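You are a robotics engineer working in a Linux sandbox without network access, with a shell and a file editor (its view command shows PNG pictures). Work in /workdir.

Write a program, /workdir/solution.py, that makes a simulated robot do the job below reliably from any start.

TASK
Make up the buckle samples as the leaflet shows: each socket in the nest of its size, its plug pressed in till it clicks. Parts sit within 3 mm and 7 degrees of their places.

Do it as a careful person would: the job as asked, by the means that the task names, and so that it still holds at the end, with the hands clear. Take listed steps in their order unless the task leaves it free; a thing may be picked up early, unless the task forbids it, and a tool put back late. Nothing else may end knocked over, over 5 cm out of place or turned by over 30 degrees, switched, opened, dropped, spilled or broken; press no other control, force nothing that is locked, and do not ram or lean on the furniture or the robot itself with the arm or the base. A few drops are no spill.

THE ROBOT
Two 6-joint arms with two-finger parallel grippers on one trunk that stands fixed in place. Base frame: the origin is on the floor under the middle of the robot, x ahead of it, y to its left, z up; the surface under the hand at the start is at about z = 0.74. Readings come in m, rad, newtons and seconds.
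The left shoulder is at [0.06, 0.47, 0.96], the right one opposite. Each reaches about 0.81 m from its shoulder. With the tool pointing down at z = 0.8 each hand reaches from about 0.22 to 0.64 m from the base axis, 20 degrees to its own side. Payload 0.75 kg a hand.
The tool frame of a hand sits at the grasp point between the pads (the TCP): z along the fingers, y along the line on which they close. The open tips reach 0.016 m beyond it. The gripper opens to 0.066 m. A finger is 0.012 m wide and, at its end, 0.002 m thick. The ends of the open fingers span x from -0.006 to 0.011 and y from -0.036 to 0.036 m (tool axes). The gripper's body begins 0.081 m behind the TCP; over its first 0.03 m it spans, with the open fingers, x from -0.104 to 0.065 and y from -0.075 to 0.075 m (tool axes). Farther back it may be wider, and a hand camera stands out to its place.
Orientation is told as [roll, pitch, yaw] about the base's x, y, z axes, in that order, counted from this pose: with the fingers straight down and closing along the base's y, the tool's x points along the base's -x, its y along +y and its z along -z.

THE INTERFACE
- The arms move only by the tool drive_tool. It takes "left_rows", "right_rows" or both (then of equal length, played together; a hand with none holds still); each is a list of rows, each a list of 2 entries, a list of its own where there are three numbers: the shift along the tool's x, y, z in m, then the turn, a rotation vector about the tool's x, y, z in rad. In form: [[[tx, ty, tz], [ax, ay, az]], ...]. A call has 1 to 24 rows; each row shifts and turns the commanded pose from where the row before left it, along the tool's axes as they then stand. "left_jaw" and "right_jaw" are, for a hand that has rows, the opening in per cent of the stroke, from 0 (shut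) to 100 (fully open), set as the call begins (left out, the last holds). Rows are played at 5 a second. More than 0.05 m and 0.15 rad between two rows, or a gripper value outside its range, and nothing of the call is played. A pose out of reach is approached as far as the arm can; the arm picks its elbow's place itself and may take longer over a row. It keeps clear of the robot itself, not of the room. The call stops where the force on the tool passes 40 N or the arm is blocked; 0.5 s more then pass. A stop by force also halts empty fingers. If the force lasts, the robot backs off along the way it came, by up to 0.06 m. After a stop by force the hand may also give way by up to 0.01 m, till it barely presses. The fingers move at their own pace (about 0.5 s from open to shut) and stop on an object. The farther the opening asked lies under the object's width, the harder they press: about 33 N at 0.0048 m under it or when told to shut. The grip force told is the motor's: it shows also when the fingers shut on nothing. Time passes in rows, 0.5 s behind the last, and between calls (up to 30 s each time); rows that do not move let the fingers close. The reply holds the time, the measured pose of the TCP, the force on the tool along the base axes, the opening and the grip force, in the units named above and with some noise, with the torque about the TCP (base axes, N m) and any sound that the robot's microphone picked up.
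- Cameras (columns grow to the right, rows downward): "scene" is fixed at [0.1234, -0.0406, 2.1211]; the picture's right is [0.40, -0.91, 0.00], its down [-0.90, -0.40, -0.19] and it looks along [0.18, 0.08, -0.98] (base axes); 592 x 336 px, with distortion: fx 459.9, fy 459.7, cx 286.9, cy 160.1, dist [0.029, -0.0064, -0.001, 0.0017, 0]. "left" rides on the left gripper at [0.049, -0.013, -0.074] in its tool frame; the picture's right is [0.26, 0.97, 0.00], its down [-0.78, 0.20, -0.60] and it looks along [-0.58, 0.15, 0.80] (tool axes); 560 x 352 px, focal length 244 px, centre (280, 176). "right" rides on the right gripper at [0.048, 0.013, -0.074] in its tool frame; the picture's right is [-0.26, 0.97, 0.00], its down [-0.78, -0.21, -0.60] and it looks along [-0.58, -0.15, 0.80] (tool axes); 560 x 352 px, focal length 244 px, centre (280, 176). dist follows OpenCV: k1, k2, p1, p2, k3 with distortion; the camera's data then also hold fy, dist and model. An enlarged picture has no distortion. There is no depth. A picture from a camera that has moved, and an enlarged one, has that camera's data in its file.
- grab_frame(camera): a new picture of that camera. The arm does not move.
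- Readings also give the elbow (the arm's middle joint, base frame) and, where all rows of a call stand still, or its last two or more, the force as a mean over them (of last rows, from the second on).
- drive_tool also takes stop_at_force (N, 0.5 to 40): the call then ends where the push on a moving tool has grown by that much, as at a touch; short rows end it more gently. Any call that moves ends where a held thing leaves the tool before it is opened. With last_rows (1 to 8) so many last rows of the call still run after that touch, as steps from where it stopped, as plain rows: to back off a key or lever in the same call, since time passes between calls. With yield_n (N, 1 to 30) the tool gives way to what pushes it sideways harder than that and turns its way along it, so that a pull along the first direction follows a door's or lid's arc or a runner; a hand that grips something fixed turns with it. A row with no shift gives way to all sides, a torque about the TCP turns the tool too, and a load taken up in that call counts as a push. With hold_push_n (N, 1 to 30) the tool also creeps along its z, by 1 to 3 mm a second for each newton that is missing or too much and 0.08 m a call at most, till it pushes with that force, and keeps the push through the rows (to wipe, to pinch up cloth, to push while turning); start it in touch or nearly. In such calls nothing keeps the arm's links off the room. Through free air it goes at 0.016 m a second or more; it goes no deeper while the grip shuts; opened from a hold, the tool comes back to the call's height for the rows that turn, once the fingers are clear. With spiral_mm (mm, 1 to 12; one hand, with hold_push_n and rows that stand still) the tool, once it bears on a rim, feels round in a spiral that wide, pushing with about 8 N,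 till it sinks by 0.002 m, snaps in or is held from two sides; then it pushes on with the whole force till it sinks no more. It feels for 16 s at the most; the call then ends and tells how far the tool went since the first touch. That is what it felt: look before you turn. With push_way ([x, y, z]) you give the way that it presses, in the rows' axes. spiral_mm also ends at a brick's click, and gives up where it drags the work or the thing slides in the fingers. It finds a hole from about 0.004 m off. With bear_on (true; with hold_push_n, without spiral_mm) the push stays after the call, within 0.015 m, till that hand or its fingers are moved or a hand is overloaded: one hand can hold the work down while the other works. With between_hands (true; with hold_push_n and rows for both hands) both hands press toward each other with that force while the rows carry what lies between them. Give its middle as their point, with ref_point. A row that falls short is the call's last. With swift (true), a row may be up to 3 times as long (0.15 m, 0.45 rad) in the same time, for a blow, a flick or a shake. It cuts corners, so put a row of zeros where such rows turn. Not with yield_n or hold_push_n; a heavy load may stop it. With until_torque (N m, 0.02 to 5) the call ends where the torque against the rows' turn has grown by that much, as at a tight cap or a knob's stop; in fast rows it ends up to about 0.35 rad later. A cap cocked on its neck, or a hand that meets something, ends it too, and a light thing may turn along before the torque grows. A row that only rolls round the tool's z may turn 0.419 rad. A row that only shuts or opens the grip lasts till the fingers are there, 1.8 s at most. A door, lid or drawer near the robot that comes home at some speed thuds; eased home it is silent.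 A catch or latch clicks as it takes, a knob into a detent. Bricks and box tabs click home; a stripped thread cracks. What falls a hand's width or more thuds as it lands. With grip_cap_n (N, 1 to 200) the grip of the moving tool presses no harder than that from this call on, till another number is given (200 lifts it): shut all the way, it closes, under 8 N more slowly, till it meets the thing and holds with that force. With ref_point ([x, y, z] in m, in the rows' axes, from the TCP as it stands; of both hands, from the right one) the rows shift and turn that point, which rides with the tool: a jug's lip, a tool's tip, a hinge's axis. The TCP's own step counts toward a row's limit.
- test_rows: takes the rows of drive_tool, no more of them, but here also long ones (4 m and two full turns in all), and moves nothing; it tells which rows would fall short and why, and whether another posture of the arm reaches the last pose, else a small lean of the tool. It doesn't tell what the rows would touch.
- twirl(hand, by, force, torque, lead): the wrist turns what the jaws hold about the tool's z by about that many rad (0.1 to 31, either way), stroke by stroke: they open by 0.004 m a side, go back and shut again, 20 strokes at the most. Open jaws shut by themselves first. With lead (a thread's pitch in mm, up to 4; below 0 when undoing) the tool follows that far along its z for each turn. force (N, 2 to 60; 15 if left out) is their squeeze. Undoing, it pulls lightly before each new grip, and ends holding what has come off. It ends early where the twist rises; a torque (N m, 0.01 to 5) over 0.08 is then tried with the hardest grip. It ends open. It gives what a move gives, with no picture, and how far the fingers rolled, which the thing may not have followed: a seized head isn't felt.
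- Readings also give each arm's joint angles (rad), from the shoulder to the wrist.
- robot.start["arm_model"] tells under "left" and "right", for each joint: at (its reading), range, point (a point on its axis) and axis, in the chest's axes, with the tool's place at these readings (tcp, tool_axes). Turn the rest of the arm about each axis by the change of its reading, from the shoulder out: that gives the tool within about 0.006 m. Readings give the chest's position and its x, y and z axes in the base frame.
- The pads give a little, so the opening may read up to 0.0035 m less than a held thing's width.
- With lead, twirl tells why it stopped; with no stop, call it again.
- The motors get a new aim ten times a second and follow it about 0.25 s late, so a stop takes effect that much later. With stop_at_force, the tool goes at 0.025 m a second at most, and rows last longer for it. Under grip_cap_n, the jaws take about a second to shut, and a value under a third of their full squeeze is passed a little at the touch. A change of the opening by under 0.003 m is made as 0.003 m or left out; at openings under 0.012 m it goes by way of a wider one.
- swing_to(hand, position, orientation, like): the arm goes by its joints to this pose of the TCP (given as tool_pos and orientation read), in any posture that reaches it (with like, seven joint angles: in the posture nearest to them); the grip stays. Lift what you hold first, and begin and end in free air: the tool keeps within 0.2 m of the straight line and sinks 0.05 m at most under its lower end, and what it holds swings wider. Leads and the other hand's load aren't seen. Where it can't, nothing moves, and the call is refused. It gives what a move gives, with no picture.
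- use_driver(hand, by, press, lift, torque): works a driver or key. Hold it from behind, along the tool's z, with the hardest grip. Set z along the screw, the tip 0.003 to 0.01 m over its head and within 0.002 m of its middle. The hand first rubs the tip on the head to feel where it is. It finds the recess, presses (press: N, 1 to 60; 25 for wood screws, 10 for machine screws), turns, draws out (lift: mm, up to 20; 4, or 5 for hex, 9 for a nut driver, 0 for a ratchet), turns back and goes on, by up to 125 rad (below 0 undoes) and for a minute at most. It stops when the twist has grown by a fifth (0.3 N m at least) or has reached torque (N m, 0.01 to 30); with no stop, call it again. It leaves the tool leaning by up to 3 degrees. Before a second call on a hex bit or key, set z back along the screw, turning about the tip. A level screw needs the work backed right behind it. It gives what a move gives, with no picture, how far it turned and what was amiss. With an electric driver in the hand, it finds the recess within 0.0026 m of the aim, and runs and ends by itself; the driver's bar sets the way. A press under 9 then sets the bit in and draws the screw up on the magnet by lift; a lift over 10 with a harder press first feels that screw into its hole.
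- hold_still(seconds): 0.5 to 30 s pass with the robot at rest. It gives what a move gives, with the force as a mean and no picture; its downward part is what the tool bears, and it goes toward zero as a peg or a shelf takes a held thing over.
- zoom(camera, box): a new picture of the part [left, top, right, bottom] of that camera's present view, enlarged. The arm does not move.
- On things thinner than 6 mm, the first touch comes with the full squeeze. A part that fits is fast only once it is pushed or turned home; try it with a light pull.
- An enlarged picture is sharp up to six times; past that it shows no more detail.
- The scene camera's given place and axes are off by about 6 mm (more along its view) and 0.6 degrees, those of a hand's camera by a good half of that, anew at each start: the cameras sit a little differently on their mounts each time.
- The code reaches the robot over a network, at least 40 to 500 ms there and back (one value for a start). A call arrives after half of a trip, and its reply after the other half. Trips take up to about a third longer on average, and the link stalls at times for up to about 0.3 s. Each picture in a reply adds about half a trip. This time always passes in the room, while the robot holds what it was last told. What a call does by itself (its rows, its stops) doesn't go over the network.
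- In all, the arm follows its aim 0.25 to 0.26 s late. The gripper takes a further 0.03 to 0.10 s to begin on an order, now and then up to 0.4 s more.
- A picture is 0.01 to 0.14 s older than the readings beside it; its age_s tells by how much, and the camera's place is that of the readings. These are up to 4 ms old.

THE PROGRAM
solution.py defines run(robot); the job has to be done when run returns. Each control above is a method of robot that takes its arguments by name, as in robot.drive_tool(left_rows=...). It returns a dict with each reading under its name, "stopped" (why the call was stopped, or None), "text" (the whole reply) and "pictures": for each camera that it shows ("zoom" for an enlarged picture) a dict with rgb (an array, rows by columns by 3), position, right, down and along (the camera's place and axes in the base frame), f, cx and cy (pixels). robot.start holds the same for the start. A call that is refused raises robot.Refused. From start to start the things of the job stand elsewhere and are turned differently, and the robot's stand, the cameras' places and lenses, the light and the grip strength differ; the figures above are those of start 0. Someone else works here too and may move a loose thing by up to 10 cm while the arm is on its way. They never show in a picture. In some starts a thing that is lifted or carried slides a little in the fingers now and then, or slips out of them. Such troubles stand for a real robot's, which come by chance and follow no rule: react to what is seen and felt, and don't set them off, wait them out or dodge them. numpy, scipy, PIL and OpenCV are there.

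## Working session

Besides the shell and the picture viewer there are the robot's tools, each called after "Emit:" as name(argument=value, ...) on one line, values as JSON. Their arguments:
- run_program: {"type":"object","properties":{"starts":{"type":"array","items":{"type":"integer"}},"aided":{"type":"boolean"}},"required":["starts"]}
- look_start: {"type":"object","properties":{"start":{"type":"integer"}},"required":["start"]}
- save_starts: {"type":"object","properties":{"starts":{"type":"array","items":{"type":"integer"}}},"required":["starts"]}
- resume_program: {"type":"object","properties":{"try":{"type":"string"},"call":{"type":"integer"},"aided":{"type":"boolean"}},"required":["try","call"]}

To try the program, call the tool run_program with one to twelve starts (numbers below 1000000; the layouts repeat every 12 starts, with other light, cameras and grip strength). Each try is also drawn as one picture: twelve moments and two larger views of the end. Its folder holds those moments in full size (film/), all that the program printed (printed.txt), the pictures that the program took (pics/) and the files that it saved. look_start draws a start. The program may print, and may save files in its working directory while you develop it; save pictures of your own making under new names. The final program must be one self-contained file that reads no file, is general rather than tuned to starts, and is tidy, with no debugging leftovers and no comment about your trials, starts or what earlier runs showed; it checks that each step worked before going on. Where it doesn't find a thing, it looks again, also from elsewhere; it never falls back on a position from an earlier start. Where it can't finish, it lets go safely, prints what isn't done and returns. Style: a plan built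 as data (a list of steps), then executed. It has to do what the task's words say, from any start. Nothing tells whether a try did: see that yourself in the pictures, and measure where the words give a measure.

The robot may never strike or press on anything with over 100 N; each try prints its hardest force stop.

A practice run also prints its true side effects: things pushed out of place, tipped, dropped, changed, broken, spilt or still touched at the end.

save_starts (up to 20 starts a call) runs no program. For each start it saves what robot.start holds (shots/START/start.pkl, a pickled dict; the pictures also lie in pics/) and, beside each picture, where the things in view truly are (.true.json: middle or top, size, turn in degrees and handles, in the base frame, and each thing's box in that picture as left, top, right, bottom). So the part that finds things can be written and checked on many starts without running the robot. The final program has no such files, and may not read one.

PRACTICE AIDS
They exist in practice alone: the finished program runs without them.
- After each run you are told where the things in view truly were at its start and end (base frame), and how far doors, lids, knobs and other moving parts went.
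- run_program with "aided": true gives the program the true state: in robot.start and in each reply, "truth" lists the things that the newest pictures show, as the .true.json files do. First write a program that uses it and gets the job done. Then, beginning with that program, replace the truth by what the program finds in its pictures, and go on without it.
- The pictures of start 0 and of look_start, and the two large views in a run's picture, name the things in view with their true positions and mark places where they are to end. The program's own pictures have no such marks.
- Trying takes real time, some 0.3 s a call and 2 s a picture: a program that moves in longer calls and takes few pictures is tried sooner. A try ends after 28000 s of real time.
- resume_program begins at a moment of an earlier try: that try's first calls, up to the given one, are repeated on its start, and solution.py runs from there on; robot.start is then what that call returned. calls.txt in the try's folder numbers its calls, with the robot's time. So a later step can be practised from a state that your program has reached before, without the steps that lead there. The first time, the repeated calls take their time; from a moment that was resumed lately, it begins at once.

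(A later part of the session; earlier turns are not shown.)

```bash
cd /workdir && cat src/j_job.py
```

```text
# ------------------------------------------------------------------ the job

SEEN_WELL = 0.5
PAD_FRAME = pose(p=PAD)
NEAR_PADS = np.array([1.2 * MM] * 3 + [0.02] * 3)
AHEAD_OF_PADS = [100, 0, 440, 214]
OPEN_FINGERS = fingers_shape(FULL_OPENING / MM)
LOOKOUTS = ((0.55, 0.35), (0.36, 0.25), (0.58, 0.08), (0.36, -0.05), (0.58, -0.15), (0.45, -0.35))
AIMS = MM * np.array([(0, -1.5), (0, -2), (0, -0.5), (1.2, -1.5), (-1.2, -1.5), (0, -3), (0, 0.5)])


def postures_facing(arm, point, heights, steepness):
    """Easy postures, drawn at random, in which the hand is within heights and its camera sees a point."""
    rng = np.random.default_rng(1)
    bearing = np.arctan2(*(point - arm.shoulder)[1::-1])
    q = rng.uniform((bearing - 0.3, -0.2, 0.7, -0.9, 0.5, -2.2), (bearing + 0.3, 1.0, 2.0, 0.9, 1.7, 2.2), (30000, 6))
    tools = arm.forward(q)
    low = lowest(tools, hand_points(FULL_OPENING, coarse=True)[0])
    sight = unit(point - (tools @ arm.mount)[:, :3, 3])
    ahead = np.sum(sight * (tools @ arm.mount @ pose(rot(0, 0.25)))[:, :3, 2], axis=1)
    facing = (ahead > 0.95) & (sight[:, 2] < -steepness)
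    return q[facing & (low > heights[0]) & (low < heights[1]) & (tools[:, 0, 3] < 0.6)][:80]


def share_seen(arm, q, point):
    """How much of the table round a point the hand's camera sees past the open fingers."""
    offsets = np.array(list(product(*[np.linspace(-0.15, 0.15, 11)] * 2, [0])))
    spots = apply(inv(arm.forward(q)), point + offsets)
    free = sees(arm, spots) & ~hidden(spots, arm.mount[:3, 3], OPEN_FINGERS.solids, 3 * MM)
    return np.average(free, weights=np.exp(-np.sum((offsets / 0.12) ** 2, axis=1)))


class Bench:
    """The two arms, the things on the table and the ways of handling them."""

    def __init__(self, robot):
        self.robot = robot
        self.arms = [Arm(robot, hand) for hand in HANDS]
        self.fixture = Thing("fixture", fixture_shape())
        self.leaflet = Thing("leaflet", None)
        self.trunk = Thing("trunk", block_shape((400, 1200, 300), []))
        self.trunk.pose = pose(p=(TRUNK_FRONT, 0, TRUNK_TOP) - self.trunk.shape.size * (0.5, 0, 0.5))
        self.holders = [Thing(kind + " holder", holder_shape(kind)) for kind in ("socket", "plug")]
        self.parts = {f"{colour} {kind}": Thing(f"{colour} {kind}", shape(colour)) for colour in WEBBING
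                      for kind, shape in (("socket", socket_shape), ("plug", plug_shape))}
        self.eye = np.array(robot.start["pictures"]["scene"]["position"])
        self.homes = {arm: home_angles(arm, self.eye) for arm in self.arms}
        self.placed, self.latched, self.done = set(), set(), set()
        self.failed, self.refuted = defaultdict(list), defaultdict(list)
        self.fixture_in_scene = []
        self.surveyor = None

    @property
    def things(self):
        everything = [self.fixture, self.leaflet, self.trunk, *self.holders, *self.parts.values()]
        return [thing for thing in everything if thing.pose is not None]

    @property
    def correction(self):
        """What takes the scene camera's given place to its true one."""
        for shown in self.fixture_in_scene:
            if np.all(np.less(gap(shown, self.fixture.pose), (0.12, 4 * DEG))):
                return camera_correction(self.eye, apply(shown, self.fixture.shape.corners), self.fixture.corners)
        return np.eye(4)

    def goal(self, part):
        """The pose in which a part belongs."""
        floor = (FIXTURE_SIZE[2] / 2 - NEST_DEPTH) * MM
        rise = part.shape.size[2] / 2
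        if part.kind == "plug":
            rise = self.socket_of(part).shape.size[2] + HEAD * MM - rise
        return self.fixture.pose @ pose(p=(nest_centres()[part.colour] * MM, NEST_LINE * MM, floor + rise))

    def socket_of(self, part):
        return self.parts[part.colour + " socket"]

    def planner(self, part, without=()):
        things = [thing for thing in self.things if thing not in without]
        return Planner(self.arms, part, self.goal(part), things, self.failed[part])

    def in_the_way(self, part, cost):
        """A loose part nearby that can be fetched, and that is among those which make a pick cost so much."""
        distances = {other: gap(other.pose, part.pose)[0] for other in self.parts.values()
                     if other is not part and other.pose is not None and other not in self.placed}
        gone = []
        for other in sorted(distances, key=distances.get):
            if distances[other] < 0.2 and self.planner(other).fetch(HARD - 3).arm:
                gone.append(other)
                if self.planner(part, gone).pick().cost < cost - 4:
                    return other
        return None

    # -- looking from above

    def at_home(self, arm):
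        return np.abs(arm.joints - self.homes[arm]).max() < 0.1

    def park(self, but=None):
        """Take the hands out of the way and out of the scene camera's view."""
        for arm in self.arms:
            if arm is not but and not self.at_home(arm):
                travel(arm, self.homes[arm] + arm.offsets, self.things)
                with suppress(self.robot.Refused):
                    arm.swing(self.homes[arm])

    def overviews(self, spots=()):
        """Views from above: the scene camera's, then the hand cameras', beginning over the given spots."""
        self.park()
        trunk = [self.trunk.box(np.eye(4))]
        arms = [solid for arm in self.arms for solid in arm.bulk(arm.angles)]
        yield Overview(tiled_pictures(self.robot, "scene"), self.correction, trunk + arms)
        for x, y in chain(spots, LOOKOUTS):
            arm = self.arms[int(y < 0)]
            self.park(but=arm)
            point = np.array([x, y, TABLE_Z])
            postures = postures_facing(arm, point, (0.93, 1.0), 0.8)
            if len(postures):
                best = max(postures, key=lambda q: share_seen(arm, q, point))
                travel(arm, best, self.things, **arm.jaws(FULL_OPENING))
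                pictures = tiled_pictures(self.robot, arm.hand)
                fingers = placed(OPEN_FINGERS.solids, arm.tool)
                yield Overview(pictures, arm.tool @ arm.mount @ inv(camera_pose(pictures[0])), trunk + fingers)

    def take_stock(self, view, least):
        """Find in a view from above whatever has no pose yet."""
        fits = [(fit, holder) for holder in self.holders if holder.pose is None
                for fit in find_block(view, holder.shape, "wood") if fit.score > 1.1]
        for fit, holder in sorted(fits, key=lambda item: -item[0].score):
            taken = any(other.pose is not None and gap(other.pose, fit.pose)[0] <= 0.07 for other in self.holders)
            if holder.pose is None and not taken:
                holder.pose = fit.pose
        blocks = [block for block in [self.fixture, *self.holders] if block.pose is not None]
        known = [part.corners for part in self.parts.values() if part.pose is not None]
        unknown = view.blind | find_leaflet(view, self.leaflet, self.fixture) | view.covered_by(known, 2)
        for colour in WEBBING:
            sought = [part for part in self.parts.values() if part.colour == colour and part.pose is None]
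            if sought:
                alike = (colour == "white") & view.covered_by([self.fixture.corners], 1)
                find_parts(view, sought, blocks, unknown | alike, least)

    def refute(self, thing):
        """Note that a closer look did not show a thing where it was thought to be."""
        self.refuted[thing].append(thing.centre)
        thing.pose = None

    def believable(self, thing, T, number):
        """A spot that has been refuted counts again only in so many views later."""
        near = [np.linalg.norm(spot - T[:3, 3]) < 0.3 * thing.shape.size.max() for spot in self.refuted[thing]]
        return sum(near) <= number

    def survey(self, *sought):
        """Look afresh where the loose things are; one that is out of sight keeps its last known pose.
        Go on looking, from other places, till those sought are found."""
        spots = [spot[:2] for part in sought for spot in self.refuted[part][-1:]]
        loose = {self.leaflet, *self.holders, *self.parts.values()} - self.placed
        views = ((view, least) for least in (0.85, 0.55) for view in self.overviews(spots))
        for number, (view, least) in enumerate(views):
            known = {thing: thing.pose for thing in loose}
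            for thing in loose if number == 0 else ():
                thing.pose = None
            self.take_stock(view, least)
            for thing in loose:
                if thing.pose is None or not self.believable(thing, thing.pose, number):
                    thing.pose = known[thing]
            if all(part.pose is not None for part in sought):
                return
        raise Setback("nowhere to be seen: " + ", ".join(part.name for part in sought if part.pose is None))

    # -- looking from the hands

    def covers(self, arm, target):
        """Solids, in the tool's axes, that may hide a thing from the hand's camera."""
        solids = fingers_shape(arm.opening / MM).solids
        if arm.held and arm.held.part is not target:
            solids = solids + placed(arm.held.part.shape.solids, arm.held.pose)
        if target.pose is not None:
            ignored = [target, self.leaflet, self.trunk] + (self.holders if target is self.fixture else [])
            solids = solids + [thing.box(arm.tool) for thing in self.things if thing not in ignored
                               and box_distance(thing.centre, target) < 0.06 + thing.shape.size.max() / 2]
        return solids

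    def see(self, arm, thing, box=None, learn=True, rivals=()):
        """The pose of a thing as the hand's camera shows it, or None if it is not there.
        Rivals are other poses that it may have, in its own axes."""
        expected = seen, _, doubt = self.surveyor.expect(arm, thing)
        border = 0.008 + 3 * np.sqrt(np.diag(doubt)[:3].max())
        view = arm.look(picture_box(arm, apply(seen, thing.shape.corners), border) if box is None else box)
        covers = self.covers(arm, thing)
        fit = search_pose(thing.shape, [view], seen, doubt, covers)
        to_beat = fit.score + 0.1
        for rival in rivals if fit.score < 0.75 else ():
            back = adjoint(inv(rival))
            other = search_pose(thing.shape, [view], seen @ rival, back @ doubt @ back.T, covers)
            if other.score > to_beat:
                fit, learn, to_beat = other, False, other.score
        if fit.score < (0.8 if thing is self.fixture else 1) * SEEN_WELL or fit.count < 50:
            return None
        if learn:
            self.surveyor.learn(expected, fit)
        return arm.tool @ fit.pose

    def see_held(self, arm):
        """Find how the part sits in the fingers. It is thought to have moved far only where that fits
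        the picture clearly better."""
        part, T, grasp = arm.held
        view = arm.look(picture_box(arm, apply(T, part.shape.corners), 0.012))
        covers = self.covers(arm, part)
        fit = fit_pose(part.shape, [view], T, T, doubt_about(T, PAD_FRAME, (0.7, 0.4, 0.7), (0.8, 2, 0.8)), covers)
        for play in (1, 2):
            doubt = doubt_about(T, PAD_FRAME, (2 * play, 0.6, 2 * play), play * np.array([2, 6, 2]))
            wide = search_pose(part.shape, [view], T, doubt, covers, 32 * play, 10)
            fit = wide if wide.score > fit.score + 0.04 else fit
            if fit.score > 0.7:
                break
        if fit.score < 0.3:
            arm.set_jaws(0)
            raise Setback(f"the {part.name} is not in the hand as it should be")
        arm.held = Grip(part, fit.pose, grasp)

    def see_mouth(self, arm, part):
        """The pose in which the held part belongs, from where its nest or its socket is now seen."""
        fixture = self.see(arm, self.fixture, AHEAD_OF_PADS)
        goal = self.goal(part) if fixture is None else fixture @ inv(self.fixture.pose) @ self.goal(part)
        if part.kind == "socket":
            return goal
        socket = self.socket_of(part)
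        upright = goal @ inv(self.goal(part)) @ self.goal(socket)
        T = inv(arm.tool) @ upright @ inv(self.goal(socket)) @ socket.pose
        view = arm.look(picture_box(arm, apply(T, socket.shape.corners), 0.008))
        fit = search_pose(socket.shape, [view], T, nested_doubt(socket, socket), self.covers(arm, socket))
        if fit.score > SEEN_WELL and fit.count > 50:
            T = fit.pose
        mouth = apply(arm.tool @ T, socket.shape.size * (0, 0, 0.5))
        return shifted(goal, mouth - apply(upright, socket.shape.size * (0, 0, 0.5)))

    # -- handling

    def hover(self, part, pick):
        """Bring the open hand over a part."""
        self.park(but=pick.arm)
        high = lookout(pick.arm, back_from(part.pose @ pick.grasp.pose, 0.04), part.centre, self.things)
        travel(pick.arm, pick.arm.inverse(high), self.things, **pick.arm.jaws(FULL_OPENING))

    def locate(self, arm, part, rivals=()):
        T = self.see(arm, part, rivals=rivals)
        if T is None:
            self.refute(part)
            raise Setback(f"the {part.name} is not where it seemed to be")
        part.pose, part.doubt = T, level_doubt(T, 1, 1, 0.5, 0.5)

    def come_near(self, part, pick):
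        """Bring the hand down to just short of a part and find the part once more."""
        tools = [back_from(part.pose @ pick.grasp.pose, back) for back in (0.04, 0.022)]
        pick.arm.glide(*tools, step=0.01, **pick.arm.jaws(pick.opening))
        self.locate(pick.arm, part)
        return part.pose @ pick.grasp.pose

    def move(self, part, choose):
        """Look for a part, choose a pick and carry it out, or else fetch away a neighbour that is in the way.
        The pick is chosen anew if the part lies otherwise than it seemed."""
        self.survey(part)
        for _ in range(3):
            pick, seemed = choose(self.planner(part)), part.pose
            neighbour = pick.cost > HARD and choose is not Planner.fetch and self.in_the_way(part, pick.cost)
            if neighbour:
                return self.move(neighbour, Planner.fetch)
            if not pick.arm:
                raise Setback(f"the {part.name} cannot be gripped")
            self.failed[part].append(pick)
            self.hover(part, pick)
            self.locate(pick.arm, part, other_stances(part))
            if np.all(np.less(gap(seemed, part.pose), (12 * MM, 20 * DEG))):
                break
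            self.failed[part].pop()
        else:
            raise Setback(f"the {part.name} lies otherwise at every look")
        if pick.slid is not None:
            return self.slide(part, pick)
        self.take(part, pick)
        (self.insert if pick.grasp.final else self.set_down)(pick.arm)
        self.failed[part].pop()

    def slide(self, part, pick):
        """Set the fingertips on a part that lies flat and draw it over the table."""
        arm, tool = pick.arm, self.come_near(part, pick)
        arm.glide(shifted(tool, 5 * MM * UP), step=4 * MM)
        arm.home_in(shifted(tool, 5 * MM * UP), PAD_FRAME, NEAR_PADS, 3)
        arm.follow(arm.line([tool], 2 * MM), forces=-3 * UP)
        arm.follow(arm.line(pick.slid, 3 * MM), forces=-5 * UP)
        arm.ease(0 * UP)
        self.lift(arm)

    def take(self, part, pick):
        """Grip a part, lift it and see how it sits."""
        arm, grasp, tool = pick.arm, pick.grasp, self.come_near(part, pick)
        for back, tries in ((0.012, 3), (0, 6)):
            arm.glide(back_from(tool, back), step=4 * MM)
            arm.home_in(back_from(tool, back), PAD_FRAME, NEAR_PADS, tries)
        if gap(tool @ PAD_FRAME, arm.tool @ PAD_FRAME)[0] > 4.5 * MM:
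            raise Setback(f"the {arm.hand} hand did not get round the {part.name}")
        hold = inv(arm.tool) @ part.pose
        arm.set_jaws(0, 5)
        if not -4 * MM < arm.opening - part.shape.size[np.argmax(np.abs(hold[1, :3]))] < 12 * MM:
            raise Setback(f"the {arm.hand} hand missed the {part.name}")
        hold[1, 3] -= apply(hold, apply(grasp.pose, PAD))[1]
        arm.held, part.pose = Grip(part, hold, grasp), None
        self.lift(arm)
        self.see_held(arm)

    def lift(self, arm):
        """Raise the hand, straight up if the arm reaches there."""
        above = shifted(arm.tool, RISE * UP)
        arm.glide(above if arm.inverse(above)[2] > 0.5 else raised(arm, arm.tool), step=5 * MM)

    def carry(self, arm, tool):
        """Take what the hand holds over the other things and down to a tool pose."""
        travel(arm, arm.inverse(raised(arm, tool)), self.things)
        arm.glide(tool, step=0.01)
        if arm.lost_hold():
            raise Setback(f"the {arm.held.part.name} slipped out")

    def let_go(self, arm, room):
        arm.held = None
        arm.set_jaws(arm.opening + room)
        arm.glide(back_from(arm.tool, 0.035), step=6 * MM)

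    def set_down(self, arm):
        """Put the held part on a free bit of the table from which it can go on."""
        part, _, grasp = arm.held
        place = self.planner(part).parking(arm, grasp.pose, grasp.width)[1]
        if place is None:
            raise Setback(f"there is no place for the {part.name}")

        def lowered(height):
            tool = place @ inv(arm.held.pose)
            if not arm.allows(arm.inverse(np.array([tool, shifted(tool, RISE * UP)]))).all():
                tool = place @ grasp.pose
            return shifted(tool, UP * (TABLE_Z + height - lowest(tool, outline_of(arm, False)[0])))

        self.carry(arm, lowered(0.02))
        with suppress(Setback):
            self.see_held(arm)
        arm.glide(lowered(0.006), step=4 * MM)
        arm.glide(lowered(-2.5 * MM), step=2 * MM, free=False)
        self.let_go(arm, 14 * MM)

    def feed(self, arm, way):
        """Work the held part into its nest or socket until it is home, looking anew before each try."""
        part = arm.held.part
        for x, y in AIMS:
            arm.glide(way.tool(x, y, 7 * MM), step=4 * MM)
            self.see_held(arm)
            way.aim_at(self.see_mouth(arm, part))
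            if way.enter(x, y) and way.press_home():
                return
            way.back_out()
        raise Setback(f"the {part.name} did not go in")

    def insert(self, arm):
        """Take the held part to its nest or socket, put it in and let go. One that leaves the fingers
        over that place is first looked for there."""
        part, socket = arm.held.part, self.socket_of(arm.held.part)
        way = handiest_feed(arm, self.planner(part))
        try:
            self.carry(arm, way.tool(0, 0, 0.02))
            self.see_held(arm)
            way.aim_at(self.see_mouth(arm, part))
            self.done.discard(socket)
            self.feed(arm, way)
        except Setback:
            if not arm.lost_hold() or np.linalg.norm(way.miss()[:2]) > 0.025:
                raise
        else:
            self.latched.add(part)
        if part is not socket:
            self.done.add(socket)
        part.pose = self.goal(part)
        self.placed.add(part)
        self.let_go(arm, 8 * MM)
        self.confirm(arm, part)

    def confirm(self, arm, part):
        """See that a part which was let go stands in its nest or socket. It is done if it is home there."""
        socket, goal = self.socket_of(part), self.goal(part)
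        loose = part is not socket and part not in self.latched
        part.pose, part.doubt = shifted(goal, 3 * MM * loose * UP), nested_doubt(part, socket, 4 if loose else 0.5)
        self.see(arm, self.fixture, AHEAD_OF_PADS)
        T = self.see(arm, part, learn=False)
        if T is None or gap(T, goal)[0] > (20 if loose else 4.5) * MM:
            raise Setback(f"the {part.name} is not in its place")
        if loose:
            part.pose = T
            return
        lean = np.clip(pose_step(inv(goal) @ T)[3], -0.06, 0.06) if part is socket else 0
        pivot = pose(p=(0, 0, NEST_DEPTH * MM / 2 - part.shape.size[2] / 2))
        part.pose = goal @ pivot @ pose(rot(0, lean)) @ inv(pivot)
        self.done.add(part)

    def finish(self, part):
        """Look again at a part that was let go in its place, and press on a plug that has not clicked."""
        touches = self.planner(part).touches(apply(part.pose, part.shape.size * (0, 0, 0.5)), 0.0)
        if not touches:
            raise Setback(f"the {part.name} is out of reach")
        pick = touches[0][0]
        arm = pick.arm
        self.failed[part].append(pick)
        self.hover(part, pick)
        try:
            self.confirm(arm, part)
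        except Setback:
            if part not in self.latched:
                part.pose = None
                self.placed.discard(part)
                self.done.discard(self.socket_of(part))
            raise
        if part not in self.done:
            tool = self.come_near(part, pick)
            arm.glide(shifted(tool, 4 * MM * UP), step=4 * MM)
            arm.home_in(shifted(tool, 4 * MM * UP), PAD_FRAME, NEAR_PADS, 4)
            arm.clicked = False
            with suppress(Setback):
                arm.follow(arm.line([tool], 2 * MM), forces=-4 * UP)
                push(arm, tool, (10, 15, 20, 25, 30, 35))
            if arm.clicked:
                self.latched.add(part)
            arm.ease(0 * UP)
            self.lift(arm)

    def recover(self):
        """After a setback: put down what is still held, and clear the hands."""
        for arm in self.arms:
            for _ in range(3):
                if arm.held and not arm.lost_hold():
                    with suppress(Exception):
                        self.lift(arm)
                        self.set_down(arm)
            if not self.at_home(arm):
                with suppress(Exception):
                    self.let_go(arm, 8 * MM)

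    # -- the steps of the plan

    def fold_arms(self):
        for arm in self.arms:
            with suppress(self.robot.Refused):
                arm.swing(self.homes[arm])
        self.park()

    def find_fixture(self):
        fixture, self.fixture_in_scene = self.fixture, []
        for number, view in enumerate(self.overviews()):
            fits = find_block(view, fixture.shape, "white", 10, 3 if number else 0.6)
            shown = [fit.pose for fit in fits if fit.score > 0.9]
            if number == 0:
                self.fixture_in_scene = shown
            for T in shown:
                if self.believable(fixture, T, number):
                    fixture.pose = levelled(T, view.T[:3, 3], TABLE_Z + fixture.shape.size[2] / 2)
                    steepness = unit(view.T[:3, 3] - fixture.centre)[2]
                    errors = (25, 4) if number else (10 / steepness ** 2, 0.7 / steepness)
                    fixture.doubt = level_doubt(T, *errors)
                    return
        raise Setback("the fixture is nowhere to be seen")

    def calibrate(self, arm):
        """Let a hand see the fixture from several postures, to learn the errors of its joint readings."""
        ends = apply(self.fixture.pose, [(-0.08, 0, 0), (0, 0, 0), (0.08, 0, 0)])
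        point = min(ends, key=lambda end: np.linalg.norm(end - arm.shoulder))
        postures = list(postures_facing(arm, point, (SAFE_Z + 0.005, SAFE_Z + 0.05), 0.6))
        mounted, seen = False, 0
        for _ in range(min(10, len(postures))):
            gains = [np.linalg.slogdet(self.surveyor.leverage(arm, q, self.fixture)[2])[1] for q in postures]
            travel(arm, postures.pop(int(np.argmax(gains))), self.things, **arm.jaws(FULL_OPENING))
            mounted = mounted or calibrate_mount(arm)
            seen += mounted and self.see(arm, self.fixture, [0, 0, *HAND_PICTURE]) is not None
            if seen == 3:
                return self.park()
        self.refute(self.fixture)
        raise Setback(f"the {arm.hand} hand cannot find the fixture")

    def get_bearings(self):
        """Find the fixture and reckon both arms from it."""
        self.find_fixture()
        self.surveyor = Surveyor(self.arms, self.fixture)
        self.survey()
        for arm in self.arms:
            self.calibrate(arm)
        self.surveyor.pin_fixture()

    def gets_harder(self, part):
        """Whether a part is much easier to fetch now than once the parts before it stand in the fixture."""
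        earlier = list(takewhile(lambda other: other is not part, self.parts.values()))
        later = [thing for thing in self.things if thing not in earlier]
        for other in earlier:
            later.append(Thing(other.name, other.shape))
            later[-1].pose = self.goal(other)
        cost = Planner(self.arms, part, self.goal(part), later).pick().cost
        if cost <= 7:
            return False
        return bool(self.planner(part).detour(cost - 1).arm or cost > HARD and self.in_the_way(part, cost))

    def clear_way(self):
        """Fetch out the parts that the finished buckles would shut in."""
        with suppress(Setback):
            self.survey(*self.parts.values())
        for part in self.parts.values():
            for _ in range(5):
                if part.pose is None or not self.gets_harder(part):
                    break
                self.move(part, Planner.detour)
                self.survey(part)

    def seat(self, name):
        """Bring a part to its place, by way of handier spots if need be."""
        part = self.parts[name]
        if part.kind == "plug":
            self.seat(self.socket_of(part).name)
        for _ in range(8):
            if part in self.done:
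                return
            if part in self.placed:
                self.finish(part)
            else:
                self.move(part, Planner.pick)
        raise Setback(f"the {name} did not come home")


def other_stances(part):
    """Poses, in a part's own axes, in which it looks much the same from above."""
    turns = (90, 180, 270) if part.kind == "socket" else (180,)
    poses = part.pose @ np.array([pose(rot(1, turn * DEG)) for turn in turns])
    poses = shifted(poses, np.outer(part.corners[:, 2].min() - lowest(poses, part.shape.corners), UP))
    return [inv(part.pose) @ T for T in poses if T[2, 2] > -0.5]


def nested_doubt(part, socket, height_mm=0.5):
    """Covariance of a part in its nest, where it can lean a little."""
    below = part.shape.size[2] / 2 if part is socket else socket.shape.size[2] + HEAD * MM - part.shape.size[2] / 2
    return doubt_about(np.eye(4), pose(p=(0, 0, NEST_DEPTH * MM / 2 - below)), (0.5, 0.5, height_mm), (2.5, 0.6, 0.6))


# ------------------------------------------------------------------ the plan

Step = namedtuple("Step", "action arguments words needed", defaults=[True])
ATTEMPTS = 6


def make_plan():
    plan = [Step("fold_arms", (), "folding the arms"),
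            Step("get_bearings", (), "finding the fixture and calibrating the arms"),
            Step("clear_way", (), "fetching out parts that would be shut in", needed=False)]
    for colour, width in WEBBING.items():
        plan += [Step("seat", (colour + " socket",), f"the {colour} socket into the {width} mm nest"),
                 Step("seat", (colour + " plug",), f"the {colour} plug into its socket")]
    return plan + [Step("park", (), "clearing the hands")]


def carry_out(bench, step):
    """Try a step until it has worked, with the hands made safe after whatever goes wrong; tells whether it did."""
    for _ in range(ATTEMPTS):
        try:
            getattr(bench, step.action)(*step.arguments)
            return True
        except Exception as setback:
            print(f"Setback at {step.words}: {setback}.")
            bench.recover()
    return False


def run(robot):
    bench, plan = Bench(robot), make_plan()
    for number, step in enumerate(plan):
        if not carry_out(bench, step) and step.needed:
            with suppress(Setback, robot.Refused):
                bench.park()
            print("Not done: " + "; ".join(left.words for left in plan[number:]) + ".")
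            return
    print("All five buckles are made up.")
```

```bash
cd /workdir && cat src/c_fit.py src/e_world.py && cat cal.py
```

```text
# ------------------------------------------------------------------ fitting shapes to pictures

Fit = namedtuple("Fit", "pose cov score count")


def camera_pose(picture):
    U, _, V = np.linalg.svd(np.array([picture[k] for k in ("right", "down", "along")]).T)
    return pose(U @ V, picture["position"])


class View:
    """A picture without distortion, taken from a pose given in any chosen frame."""

    def __init__(self, picture, T):
        self.rgb = picture["rgb"]
        self.f = picture["f"]
        self.centre = np.array([picture["cx"], picture["cy"]]) - 0.5
        self.size = np.array(self.rgb.shape[1::-1])
        self.T = T
        self.smooth = cv2.GaussianBlur(self.rgb.astype(np.float32), (0, 0), 0.8)

    def project(self, points):
        local = (np.asarray(points) - self.T[:3, 3]) @ self.T[:3, :3]
        depth = np.maximum(local[..., 2], 1e-3)
        return self.centre + self.f * local[..., :2] / depth[..., None], depth

    def ray(self, pixels):
        flat = (np.asarray(pixels) - self.centre) / self.f
        return np.insert(flat, 2, 1.0, axis=-1) @ self.T[:3, :3].T

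    def contains(self, pixels, border=3):
        return np.all((pixels >= border) & (pixels <= self.size - 1 - border), axis=-1)


def sample(image, pixels):
    pixels = pixels.astype(np.float32)
    return cv2.remap(image, pixels[..., 0], pixels[..., 1], cv2.INTER_LINEAR,
                     borderMode=cv2.BORDER_REPLICATE)


def hidden(points, eye, solids, grow):
    """Which points have one of the convex solids, grown by so much, between them and the eye."""
    out = np.zeros(len(points), bool)
    for planes in solids:
        height = points @ planes[:, :3].T + planes[:, 3] - grow
        rate = (eye - points) @ planes[:, :3].T
        rate[np.abs(rate) < 1e-12] = 1e-12
        share = -height / rate
        enter = np.where(rate < 0, share, 0).max(axis=1).clip(0)
        leave = np.where(rate > 0, share, 1).min(axis=1).clip(None, 1)
        out |= enter < leave
    return out


def placed(solids, T):
    return [planes @ inv(T) for planes in solids]


def visible_edges(shape, T, view, covers, grow):
    """Indices of the shape's edge points that the view shows."""
    eye = apply(inv(T), view.T[:3, 3])
    sight = unit(eye - shape.points)
    a, b = np.sum(sight * shape.n1, axis=1), np.sum(sight * shape.n2, axis=1)
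    facing = (np.maximum(a, b) > 0.06) & (shape.sharp | (np.minimum(a, b) <= 0.06))
    points = apply(T, shape.points)
    pixels, depth = view.project(points)
    ids = np.flatnonzero(facing & view.contains(pixels) & (depth > 0.02))
    ids = ids[~hidden(shape.points[ids], eye, shape.solids, -0.35 * MM)]
    return ids[~hidden(points[ids], view.T[:3, 3], covers, grow)]


def rounded_points(shape, ids, eye):
    """Where rounded edges seem to lie from an eye in the shape's axes."""
    n1, n2, sight = shape.n1[ids], shape.n2[ids], eye - shape.points[ids]
    middle = unit(n1 + n2)
    rim = unit(np.cross(shape.tangents[ids], sight))
    rim *= np.sign(np.sum(rim * middle, axis=1, keepdims=True))
    both = np.minimum(np.sum(sight * n1, axis=1), np.sum(sight * n2, axis=1))[:, None] > 0
    axis = (n1 + n2) / (1 + np.sum(n1 * n2, axis=1, keepdims=True)).clip(0.5)
    return shape.points[ids] + shape.radii[ids] * (np.where(both, middle, rim) - axis)


def edge_lines(shape, T, view, ids):
    """Pixels and normals of edge points, and how far a step of the pose moves them along these."""
    local = inv(view.T) @ T
    points = apply(local, rounded_points(shape, ids, inv(local)[:3, 3]))
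    tangents = shape.tangents[ids] @ local[:3, :3].T
    flat = points[:, :2] / points[:, 2:]
    along = unit(tangents[:, :2] - flat * tangents[:, 2:] + 1e-9)
    normals = along[:, ::-1] * [1, -1]
    pull = np.c_[normals, -np.sum(normals * flat, axis=1)] * view.f / points[:, 2:] @ local[:3, :3]
    return view.centre + view.f * flat, normals, np.c_[pull, np.cross(shape.points[ids], pull)]


def find_edges(view, pixels, normals, reach):
    """Offset and strength of the likeliest edge along each normal, about reach pixels away."""
    span = int(np.ceil(2.5 * reach)) + 2
    offsets = np.arange(-span, span + 1.0)
    line = pixels[:, None] + offsets[:, None] * normals[:, None]
    along = (normals[:, ::-1] * [1, -1])[:, None]
    profile = sum(sample(view.smooth, line + k * along) for k in (-2, -1, 0, 1, 2)) / 5
    slope = np.linalg.norm(profile[:, 2:] - profile[:, :-2], axis=2) / 2
    before, here, after = slope[:, :-2], slope[:, 1:-1], slope[:, 2:]
    contrast = here / (profile[:, 2:-2].mean(axis=2) + 25)
    strength = contrast ** 2 / (contrast ** 2 + 0.035 ** 2) * ((here >= before) & (here > after))
    best = np.argmax(strength * contrast ** 0.25 * np.exp(-0.5 * (offsets[2:-2] / reach) ** 2), axis=1)
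    at = np.arange(len(best)), best
    bend = np.minimum(before[at] - 2 * here[at] + after[at], -1e-6)
    return offsets[2:-2][best] + np.clip(0.5 * (before[at] - after[at]) / bend, -0.5, 0.5), strength[at]


def fit_pose(shape, views, start, prior, cov, covers=(), reaches=(6, 4, 3, 2, 1.5, 1.5), grow=MM):
    """Pull the shape's edges onto the pictures' edges; prior and cov hold what is known before."""
    T, known = start, inv(cov)
    information, score, count = known, 0.0, 0
    for reach in reaches:
        lines = []
        for view in views:
            ids = visible_edges(shape, T, view, covers, grow)
            if len(ids):
                pixels, normals, J = edge_lines(shape, T, view, ids)
                lines.append((J, shape.weights[ids], *find_edges(view, pixels, normals, reach)))
        if not lines:
            return Fit(T, cov, 0.0, 0)
        J, share, offset, strength = (np.concatenate(column) for column in zip(*lines))
        drift = pose_step(inv(prior) @ T)
        step = np.zeros(6)
        for scale in (1.5, 0.8, 0.5, 0.4):
            weight = share * strength / (1 + ((offset - J @ step) / (scale * reach)) ** 2) ** 2 / reach ** 2
            information = known + (J.T * weight) @ J
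            step = np.linalg.solve(information, (J.T * weight) @ offset - known @ drift)
        T = T @ step_pose(step)
        score = np.average(strength * np.exp(-0.5 * ((offset - J @ step) / 1.2) ** 2), weights=share)
        count = len(J)
    return Fit(T, inv(information), score, count)


def edge_directions(view, shrink):
    """Edge strength times the cosine and sine of twice its direction, in a smaller picture."""
    small = cv2.resize(view.smooth, None, fx=1 / shrink, fy=1 / shrink, interpolation=cv2.INTER_AREA)
    dx, dy = (cv2.Sobel(small, cv2.CV_32F, 1 - k, k) / 8 for k in (0, 1))
    xx, yy, xy = (np.sum(a * b, axis=2) for a, b in ((dx, dx), (dy, dy), (dx, dy)))
    level = xx + yy + (0.05 * (small.mean(axis=2) + 25)) ** 2
    return cv2.GaussianBlur(np.dstack([(xx - yy) / level, 2 * xy / level]), (0, 0), 0.8)


def slid_poses(shape, T, view, covers, directions, shrink, radius):
    """The pose slid across the picture to where the shape's edges match best, with their merit."""
    ids = visible_edges(shape, T, view, covers, 0.0)
    if len(ids) < 20:
        return []
    pixels, normals, _ = edge_lines(shape, T, view, ids[::1 + len(ids) // 200])
    wanted = np.c_[normals[:, 0] ** 2 - normals[:, 1] ** 2, 2 * normals[:, 0] * normals[:, 1]]
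    cells = np.round((pixels + 0.5) / shrink - 0.5).astype(int)
    padded = np.pad(directions, ((radius + 1,) * 2, (radius + 1,) * 2, (0, 0)))
    merit = sum(padded[v + 1:v + 2 * radius + 2, u + 1:u + 2 * radius + 2] @ way
                for (u, v), way in zip(cells, wanted)) / len(cells)
    peaks = np.argwhere(merit >= cv2.dilate(merit, np.ones((5, 5))))
    depth = np.median(view.project(apply(T, shape.points[ids]))[1])
    out = []
    for peak in sorted(peaks, key=lambda at: -merit[tuple(at)])[:3]:
        slide = view.T[:3, :2] @ (peak[::-1] - radius) * shrink * depth / view.f
        out.append((merit[tuple(peak)], shifted(T, slide)))
    return out


def search_pose(shape, views, prior, cov, covers=(), tries=16, keep=5, merit=None):
    """Fit a shape whose pose is known only roughly; the first view is the one searched."""
    view, shrink = views[0], 3
    directions = edge_directions(view, shrink)
    ids = visible_edges(shape, prior, view, (), 0.0)
    if not len(ids):
        return Fit(prior, cov, 0.0, 0)
    J = edge_lines(shape, prior, view, ids)[2]
    radius = int(np.clip(3.5 * np.sqrt(np.median(np.sum(J @ cov * J, axis=1))) / shrink, 2, 50))
    steps = np.random.default_rng(0).multivariate_normal(np.zeros(6), cov, tries)
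    steps[0] = 0
    found = [item for step in steps
             for item in slid_poses(shape, prior @ step_pose(step), view, covers, directions, shrink, radius)]
    starts = [prior]
    for _, T in sorted(found, key=lambda item: -item[0]):
        if len(starts) <= 2 * keep and (len(starts) <= keep or all(gap(T, U)[0] > 5 * MM for U in starts)):
            starts.append(T)
    fits = [fit_pose(shape, views, T, prior, cov, covers) for T in starts]
    most = max(1, *(fit.count for fit in fits))

    def worth(fit):
        drift = pose_step(inv(prior) @ fit.pose)
        seen = np.sqrt(min(1.0, 1.5 * fit.count / most))
        return fit.score * seen * (merit(fit) if merit else 1) - 0.002 * drift @ np.linalg.solve(cov, drift)

    return max(fits, key=worth)


# ------------------------------------------------------------------ things, and what the hands' cameras tell about them

OFFSET_SPREAD = np.array([0.012, 0.012, 0.015, 0.04, 0.02, 0.05])
HAND_PICTURE = np.array([560, 352])


class Thing:
    """Something on the table, with its pose and the covariance of that pose in its own axes."""

    def __init__(self, name, shape):
        self.name, self.shape = name, shape
        self.colour, self.kind = name.split()[0], name.split()[-1]
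        self.pose, self.doubt = None, None

    @property
    def centre(self):
        return self.pose[:3, 3]

    @property
    def corners(self):
        return apply(self.pose, self.shape.corners)

    def box(self, frame):
        """The thing's bounding box as a solid in the axes of a frame."""
        return box_solid(inv(frame) @ self.pose, *np.outer(self.shape.size, (-0.5, 0.5)))


def doubt_about(T, frame, shift_mm, turn_deg):
    """Covariance of a pose in its own axes, when it may shift and turn so much about a frame."""
    back = adjoint(inv(T) @ frame)
    return back @ spread(shift_mm, turn_deg) @ back.T


def level_doubt(T, shift_mm, turn_deg, height_mm=0.3, tilt_deg=0.1):
    """Covariance of the pose of a thing that rests on something level."""
    return doubt_about(T, pose(p=T[:3, 3]), [shift_mm, shift_mm, height_mm], [tilt_deg, tilt_deg, turn_deg])


class Grip(namedtuple("Grip", "part pose grasp")):
    """A part in a hand: its pose in the tool's axes, and the grasp that was meant."""


class Surveyor:
    """Learns the errors of the arms' joint readings, and the fixture's pose, from what the hands see."""

    def __init__(self, arms, fixture):
        self.arms, self.fixture = list(arms), fixture
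        self.cov = np.diag(np.r_[OFFSET_SPREAD, OFFSET_SPREAD, np.zeros(6)] ** 2)
        self.cov[12:, 12:] = fixture.doubt
        self.last = {arm: arm.joints for arm in self.arms}
        for arm in self.arms:
            arm.offsets = np.zeros(6)

    def leverage(self, arm, angles, thing):
        """Where the thing should be in the tool's axes, how that depends on the unknowns, and its covariance."""
        first = 6 * self.arms.index(arm)
        seen = inv(arm.forward(angles)) @ thing.pose
        back = adjoint(inv(seen))
        H = np.zeros((6, 18))
        H[:, first:first + 6] = -back @ arm.jacobian(angles)
        own = thing.doubt
        if thing is self.fixture:
            H[:, 12:], own = np.eye(6), 0
        return seen, H, H @ self.cov @ H.T + back @ spread(0.7, 0.25) @ back.T + own

    def expect(self, arm, thing):
        """The same for the arm as it stands; its errors wander a little as it moves."""
        own = 6 * self.arms.index(arm) + np.arange(6)
        self.cov[own, own] += min(1.0, np.linalg.norm(arm.joints - self.last[arm])) * 0.002 ** 2
        self.last[arm] = arm.joints
        return self.leverage(arm, arm.angles, thing)

    def pin_fixture(self):
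        """From here on everything is reckoned from the fixture as it now stands."""
        self.cov = self.cov - self.cov[:, 12:] @ np.linalg.solve(self.cov[12:, 12:], self.cov[12:])

    def learn(self, expected, fit):
        seen, H, S = expected
        gain = self.cov @ H.T @ inv(S)
        step = gain @ pose_step(inv(seen) @ fit.pose)
        self.cov = self.cov - gain @ (S - fit.cov) @ gain.T
        for k, arm in enumerate(self.arms):
            arm.offsets = arm.offsets + step[6 * k:6 * k + 6]
        self.fixture.pose = self.fixture.pose @ step_pose(step[12:])


def picture_box(arm, points, border):
    """The part of the hand camera's picture that holds points given in the tool's axes."""
    local = apply(inv(arm.mount), points)
    depth = np.maximum(local[:, 2:], 0.03)
    pixels, extra = HAND_PICTURE / 2 + arm.focus * local[:, :2] / depth, arm.focus * border / depth
    low, high = (pixels - extra).min(axis=0), (pixels + extra).max(axis=0)
    half = HAND_PICTURE / 2 * np.clip(np.max((high - low) / HAND_PICTURE), 0.2, 1)
    middle = np.clip((low + high) / 2, half, HAND_PICTURE - half)
    return np.r_[middle - half, middle + half].round()


def calibrate_mount(arm):
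    """Find where the camera really sits by fitting the open fingers to its picture; tells whether that worked."""
    view, fingers, doubt = arm.look([140, 70, 420, 246]), fingers_shape(arm.opening / MM), spread(3.5, 0.35)
    guesses = [pose(p=arm.mount[:3, 2] * depth) for depth in (-8 * MM, 0, 8 * MM)]
    fits = [fit_pose(fingers, [view], T, np.eye(4), doubt, (), (24, 16, 10, 6, 4, 3, 2, 1.5)) for T in guesses]
    fit = max(fits + [search_pose(fingers, [view], np.eye(4), doubt)], key=lambda fit: fit.score)
    if fit.score > 0.85:
        arm.mount = inv(fit.pose) @ arm.mount
    return fit.score > 0.85
from cov import *
import builtins
RUNS=sorted(glob.glob('runs/058_s*')+glob.glob('runs/069_s*')+glob.glob('runs/072_s*'))
def views(d):
    tr=[l.split() for l in open(d+'/trace.txt')]; out=[]; cal=True
    for l in open(d+'/log.txt'):
        if ' offsets ' in l: cal=False
        m=re.match(r'c(\d+) +v(\d+) see search fixture ([\d.]+) (\d+)',l)
        if m:
            t=[x for x in tr if int(x[0][1:])<int(m[1])][-1]
            out.append(dict(cal=cal,arm=int(t[1]=='r'),q=np.array(t[4:10],float),f=d+'/v%03d.pkl'%int(m[2]),score=float(m[3]),count=int(m[4])))
    return out
def replay(d):
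    V=views(d); call=min(int(re.findall(r'state(\d+)',f)[0]) for f in glob.glob(d+'/state*.pkl')); b=bench(d[5:],call)
    first=pickle.load(open(V[0]['f'],'rb')); b.fixture.pose=b.arms[0].forward(V[0]['q'])@first['prior']; b.fixture.doubt=level_doubt(b.fixture.pose,11,0.75)
    b.surveyor=Surveyor(b.arms,b.fixture); sc=[[],[]]; t0=time.time()
    for v in V:
        if not v['cal']: break
        arm=b.arms[v['arm']]; arm.joints=v['q']; view,dd=load_view(v['f']); arm.look=lambda box,view=view:view; b.covers=lambda *a,dd=dd:dd['covers']
        g=Bench.see.__globals__; sp=g['search_pose']; last=[]
        def spy(*a,**k): r=sp(*a,**k); last.append(r.score); return r
        g['search_pose']=spy; off=arm.offsets
        try: (b.sight_fixture(arm) if hasattr(b,'sight_fixture') else b.see(arm,b.fixture,[0,0,560,352]))
        finally: g['search_pose']=sp
        sc[v['arm']].append('%.2f%s'%(max(last),'' if (arm.offsets!=off).any() else 'x'))
    err=[[],[]]
    for v in V:
        if not v['cal'] and v['score']>0.7 and v['count']>200:
            arm=b.arms[v['arm']]; fit=pickle.load(open(v['f'],'rb'))['fit']
            err[v['arm']].append(np.linalg.norm(apply(inv(b.fixture.pose)@arm.forward(v['q']+arm.offsets),PAD)-apply(inv(fit),PAD))*1e3)
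    return [(np.mean(e) if e else 0,d[5:],k,s,round(time.time()-t0)) for k,(e,s) in enumerate(zip(err,sc))]
if __name__=='__main__':
    for a in sys.argv[1:]: exec(a,Bench.see.__globals__)
    R=sum(mp.Pool(2).map(replay,RUNS,1),[]); e=[r[0] for r in R]
    print('err mm',np.percentile(e,[50,75,90,100]).round(1),'secs',np.mean([r[4] for r in R]),'rejected',sum('x' in s for r in R for s in r[3]))
    for r in sorted(R)[::-1][:6]: print('%.1f'%r[0],*r[1:4])
```

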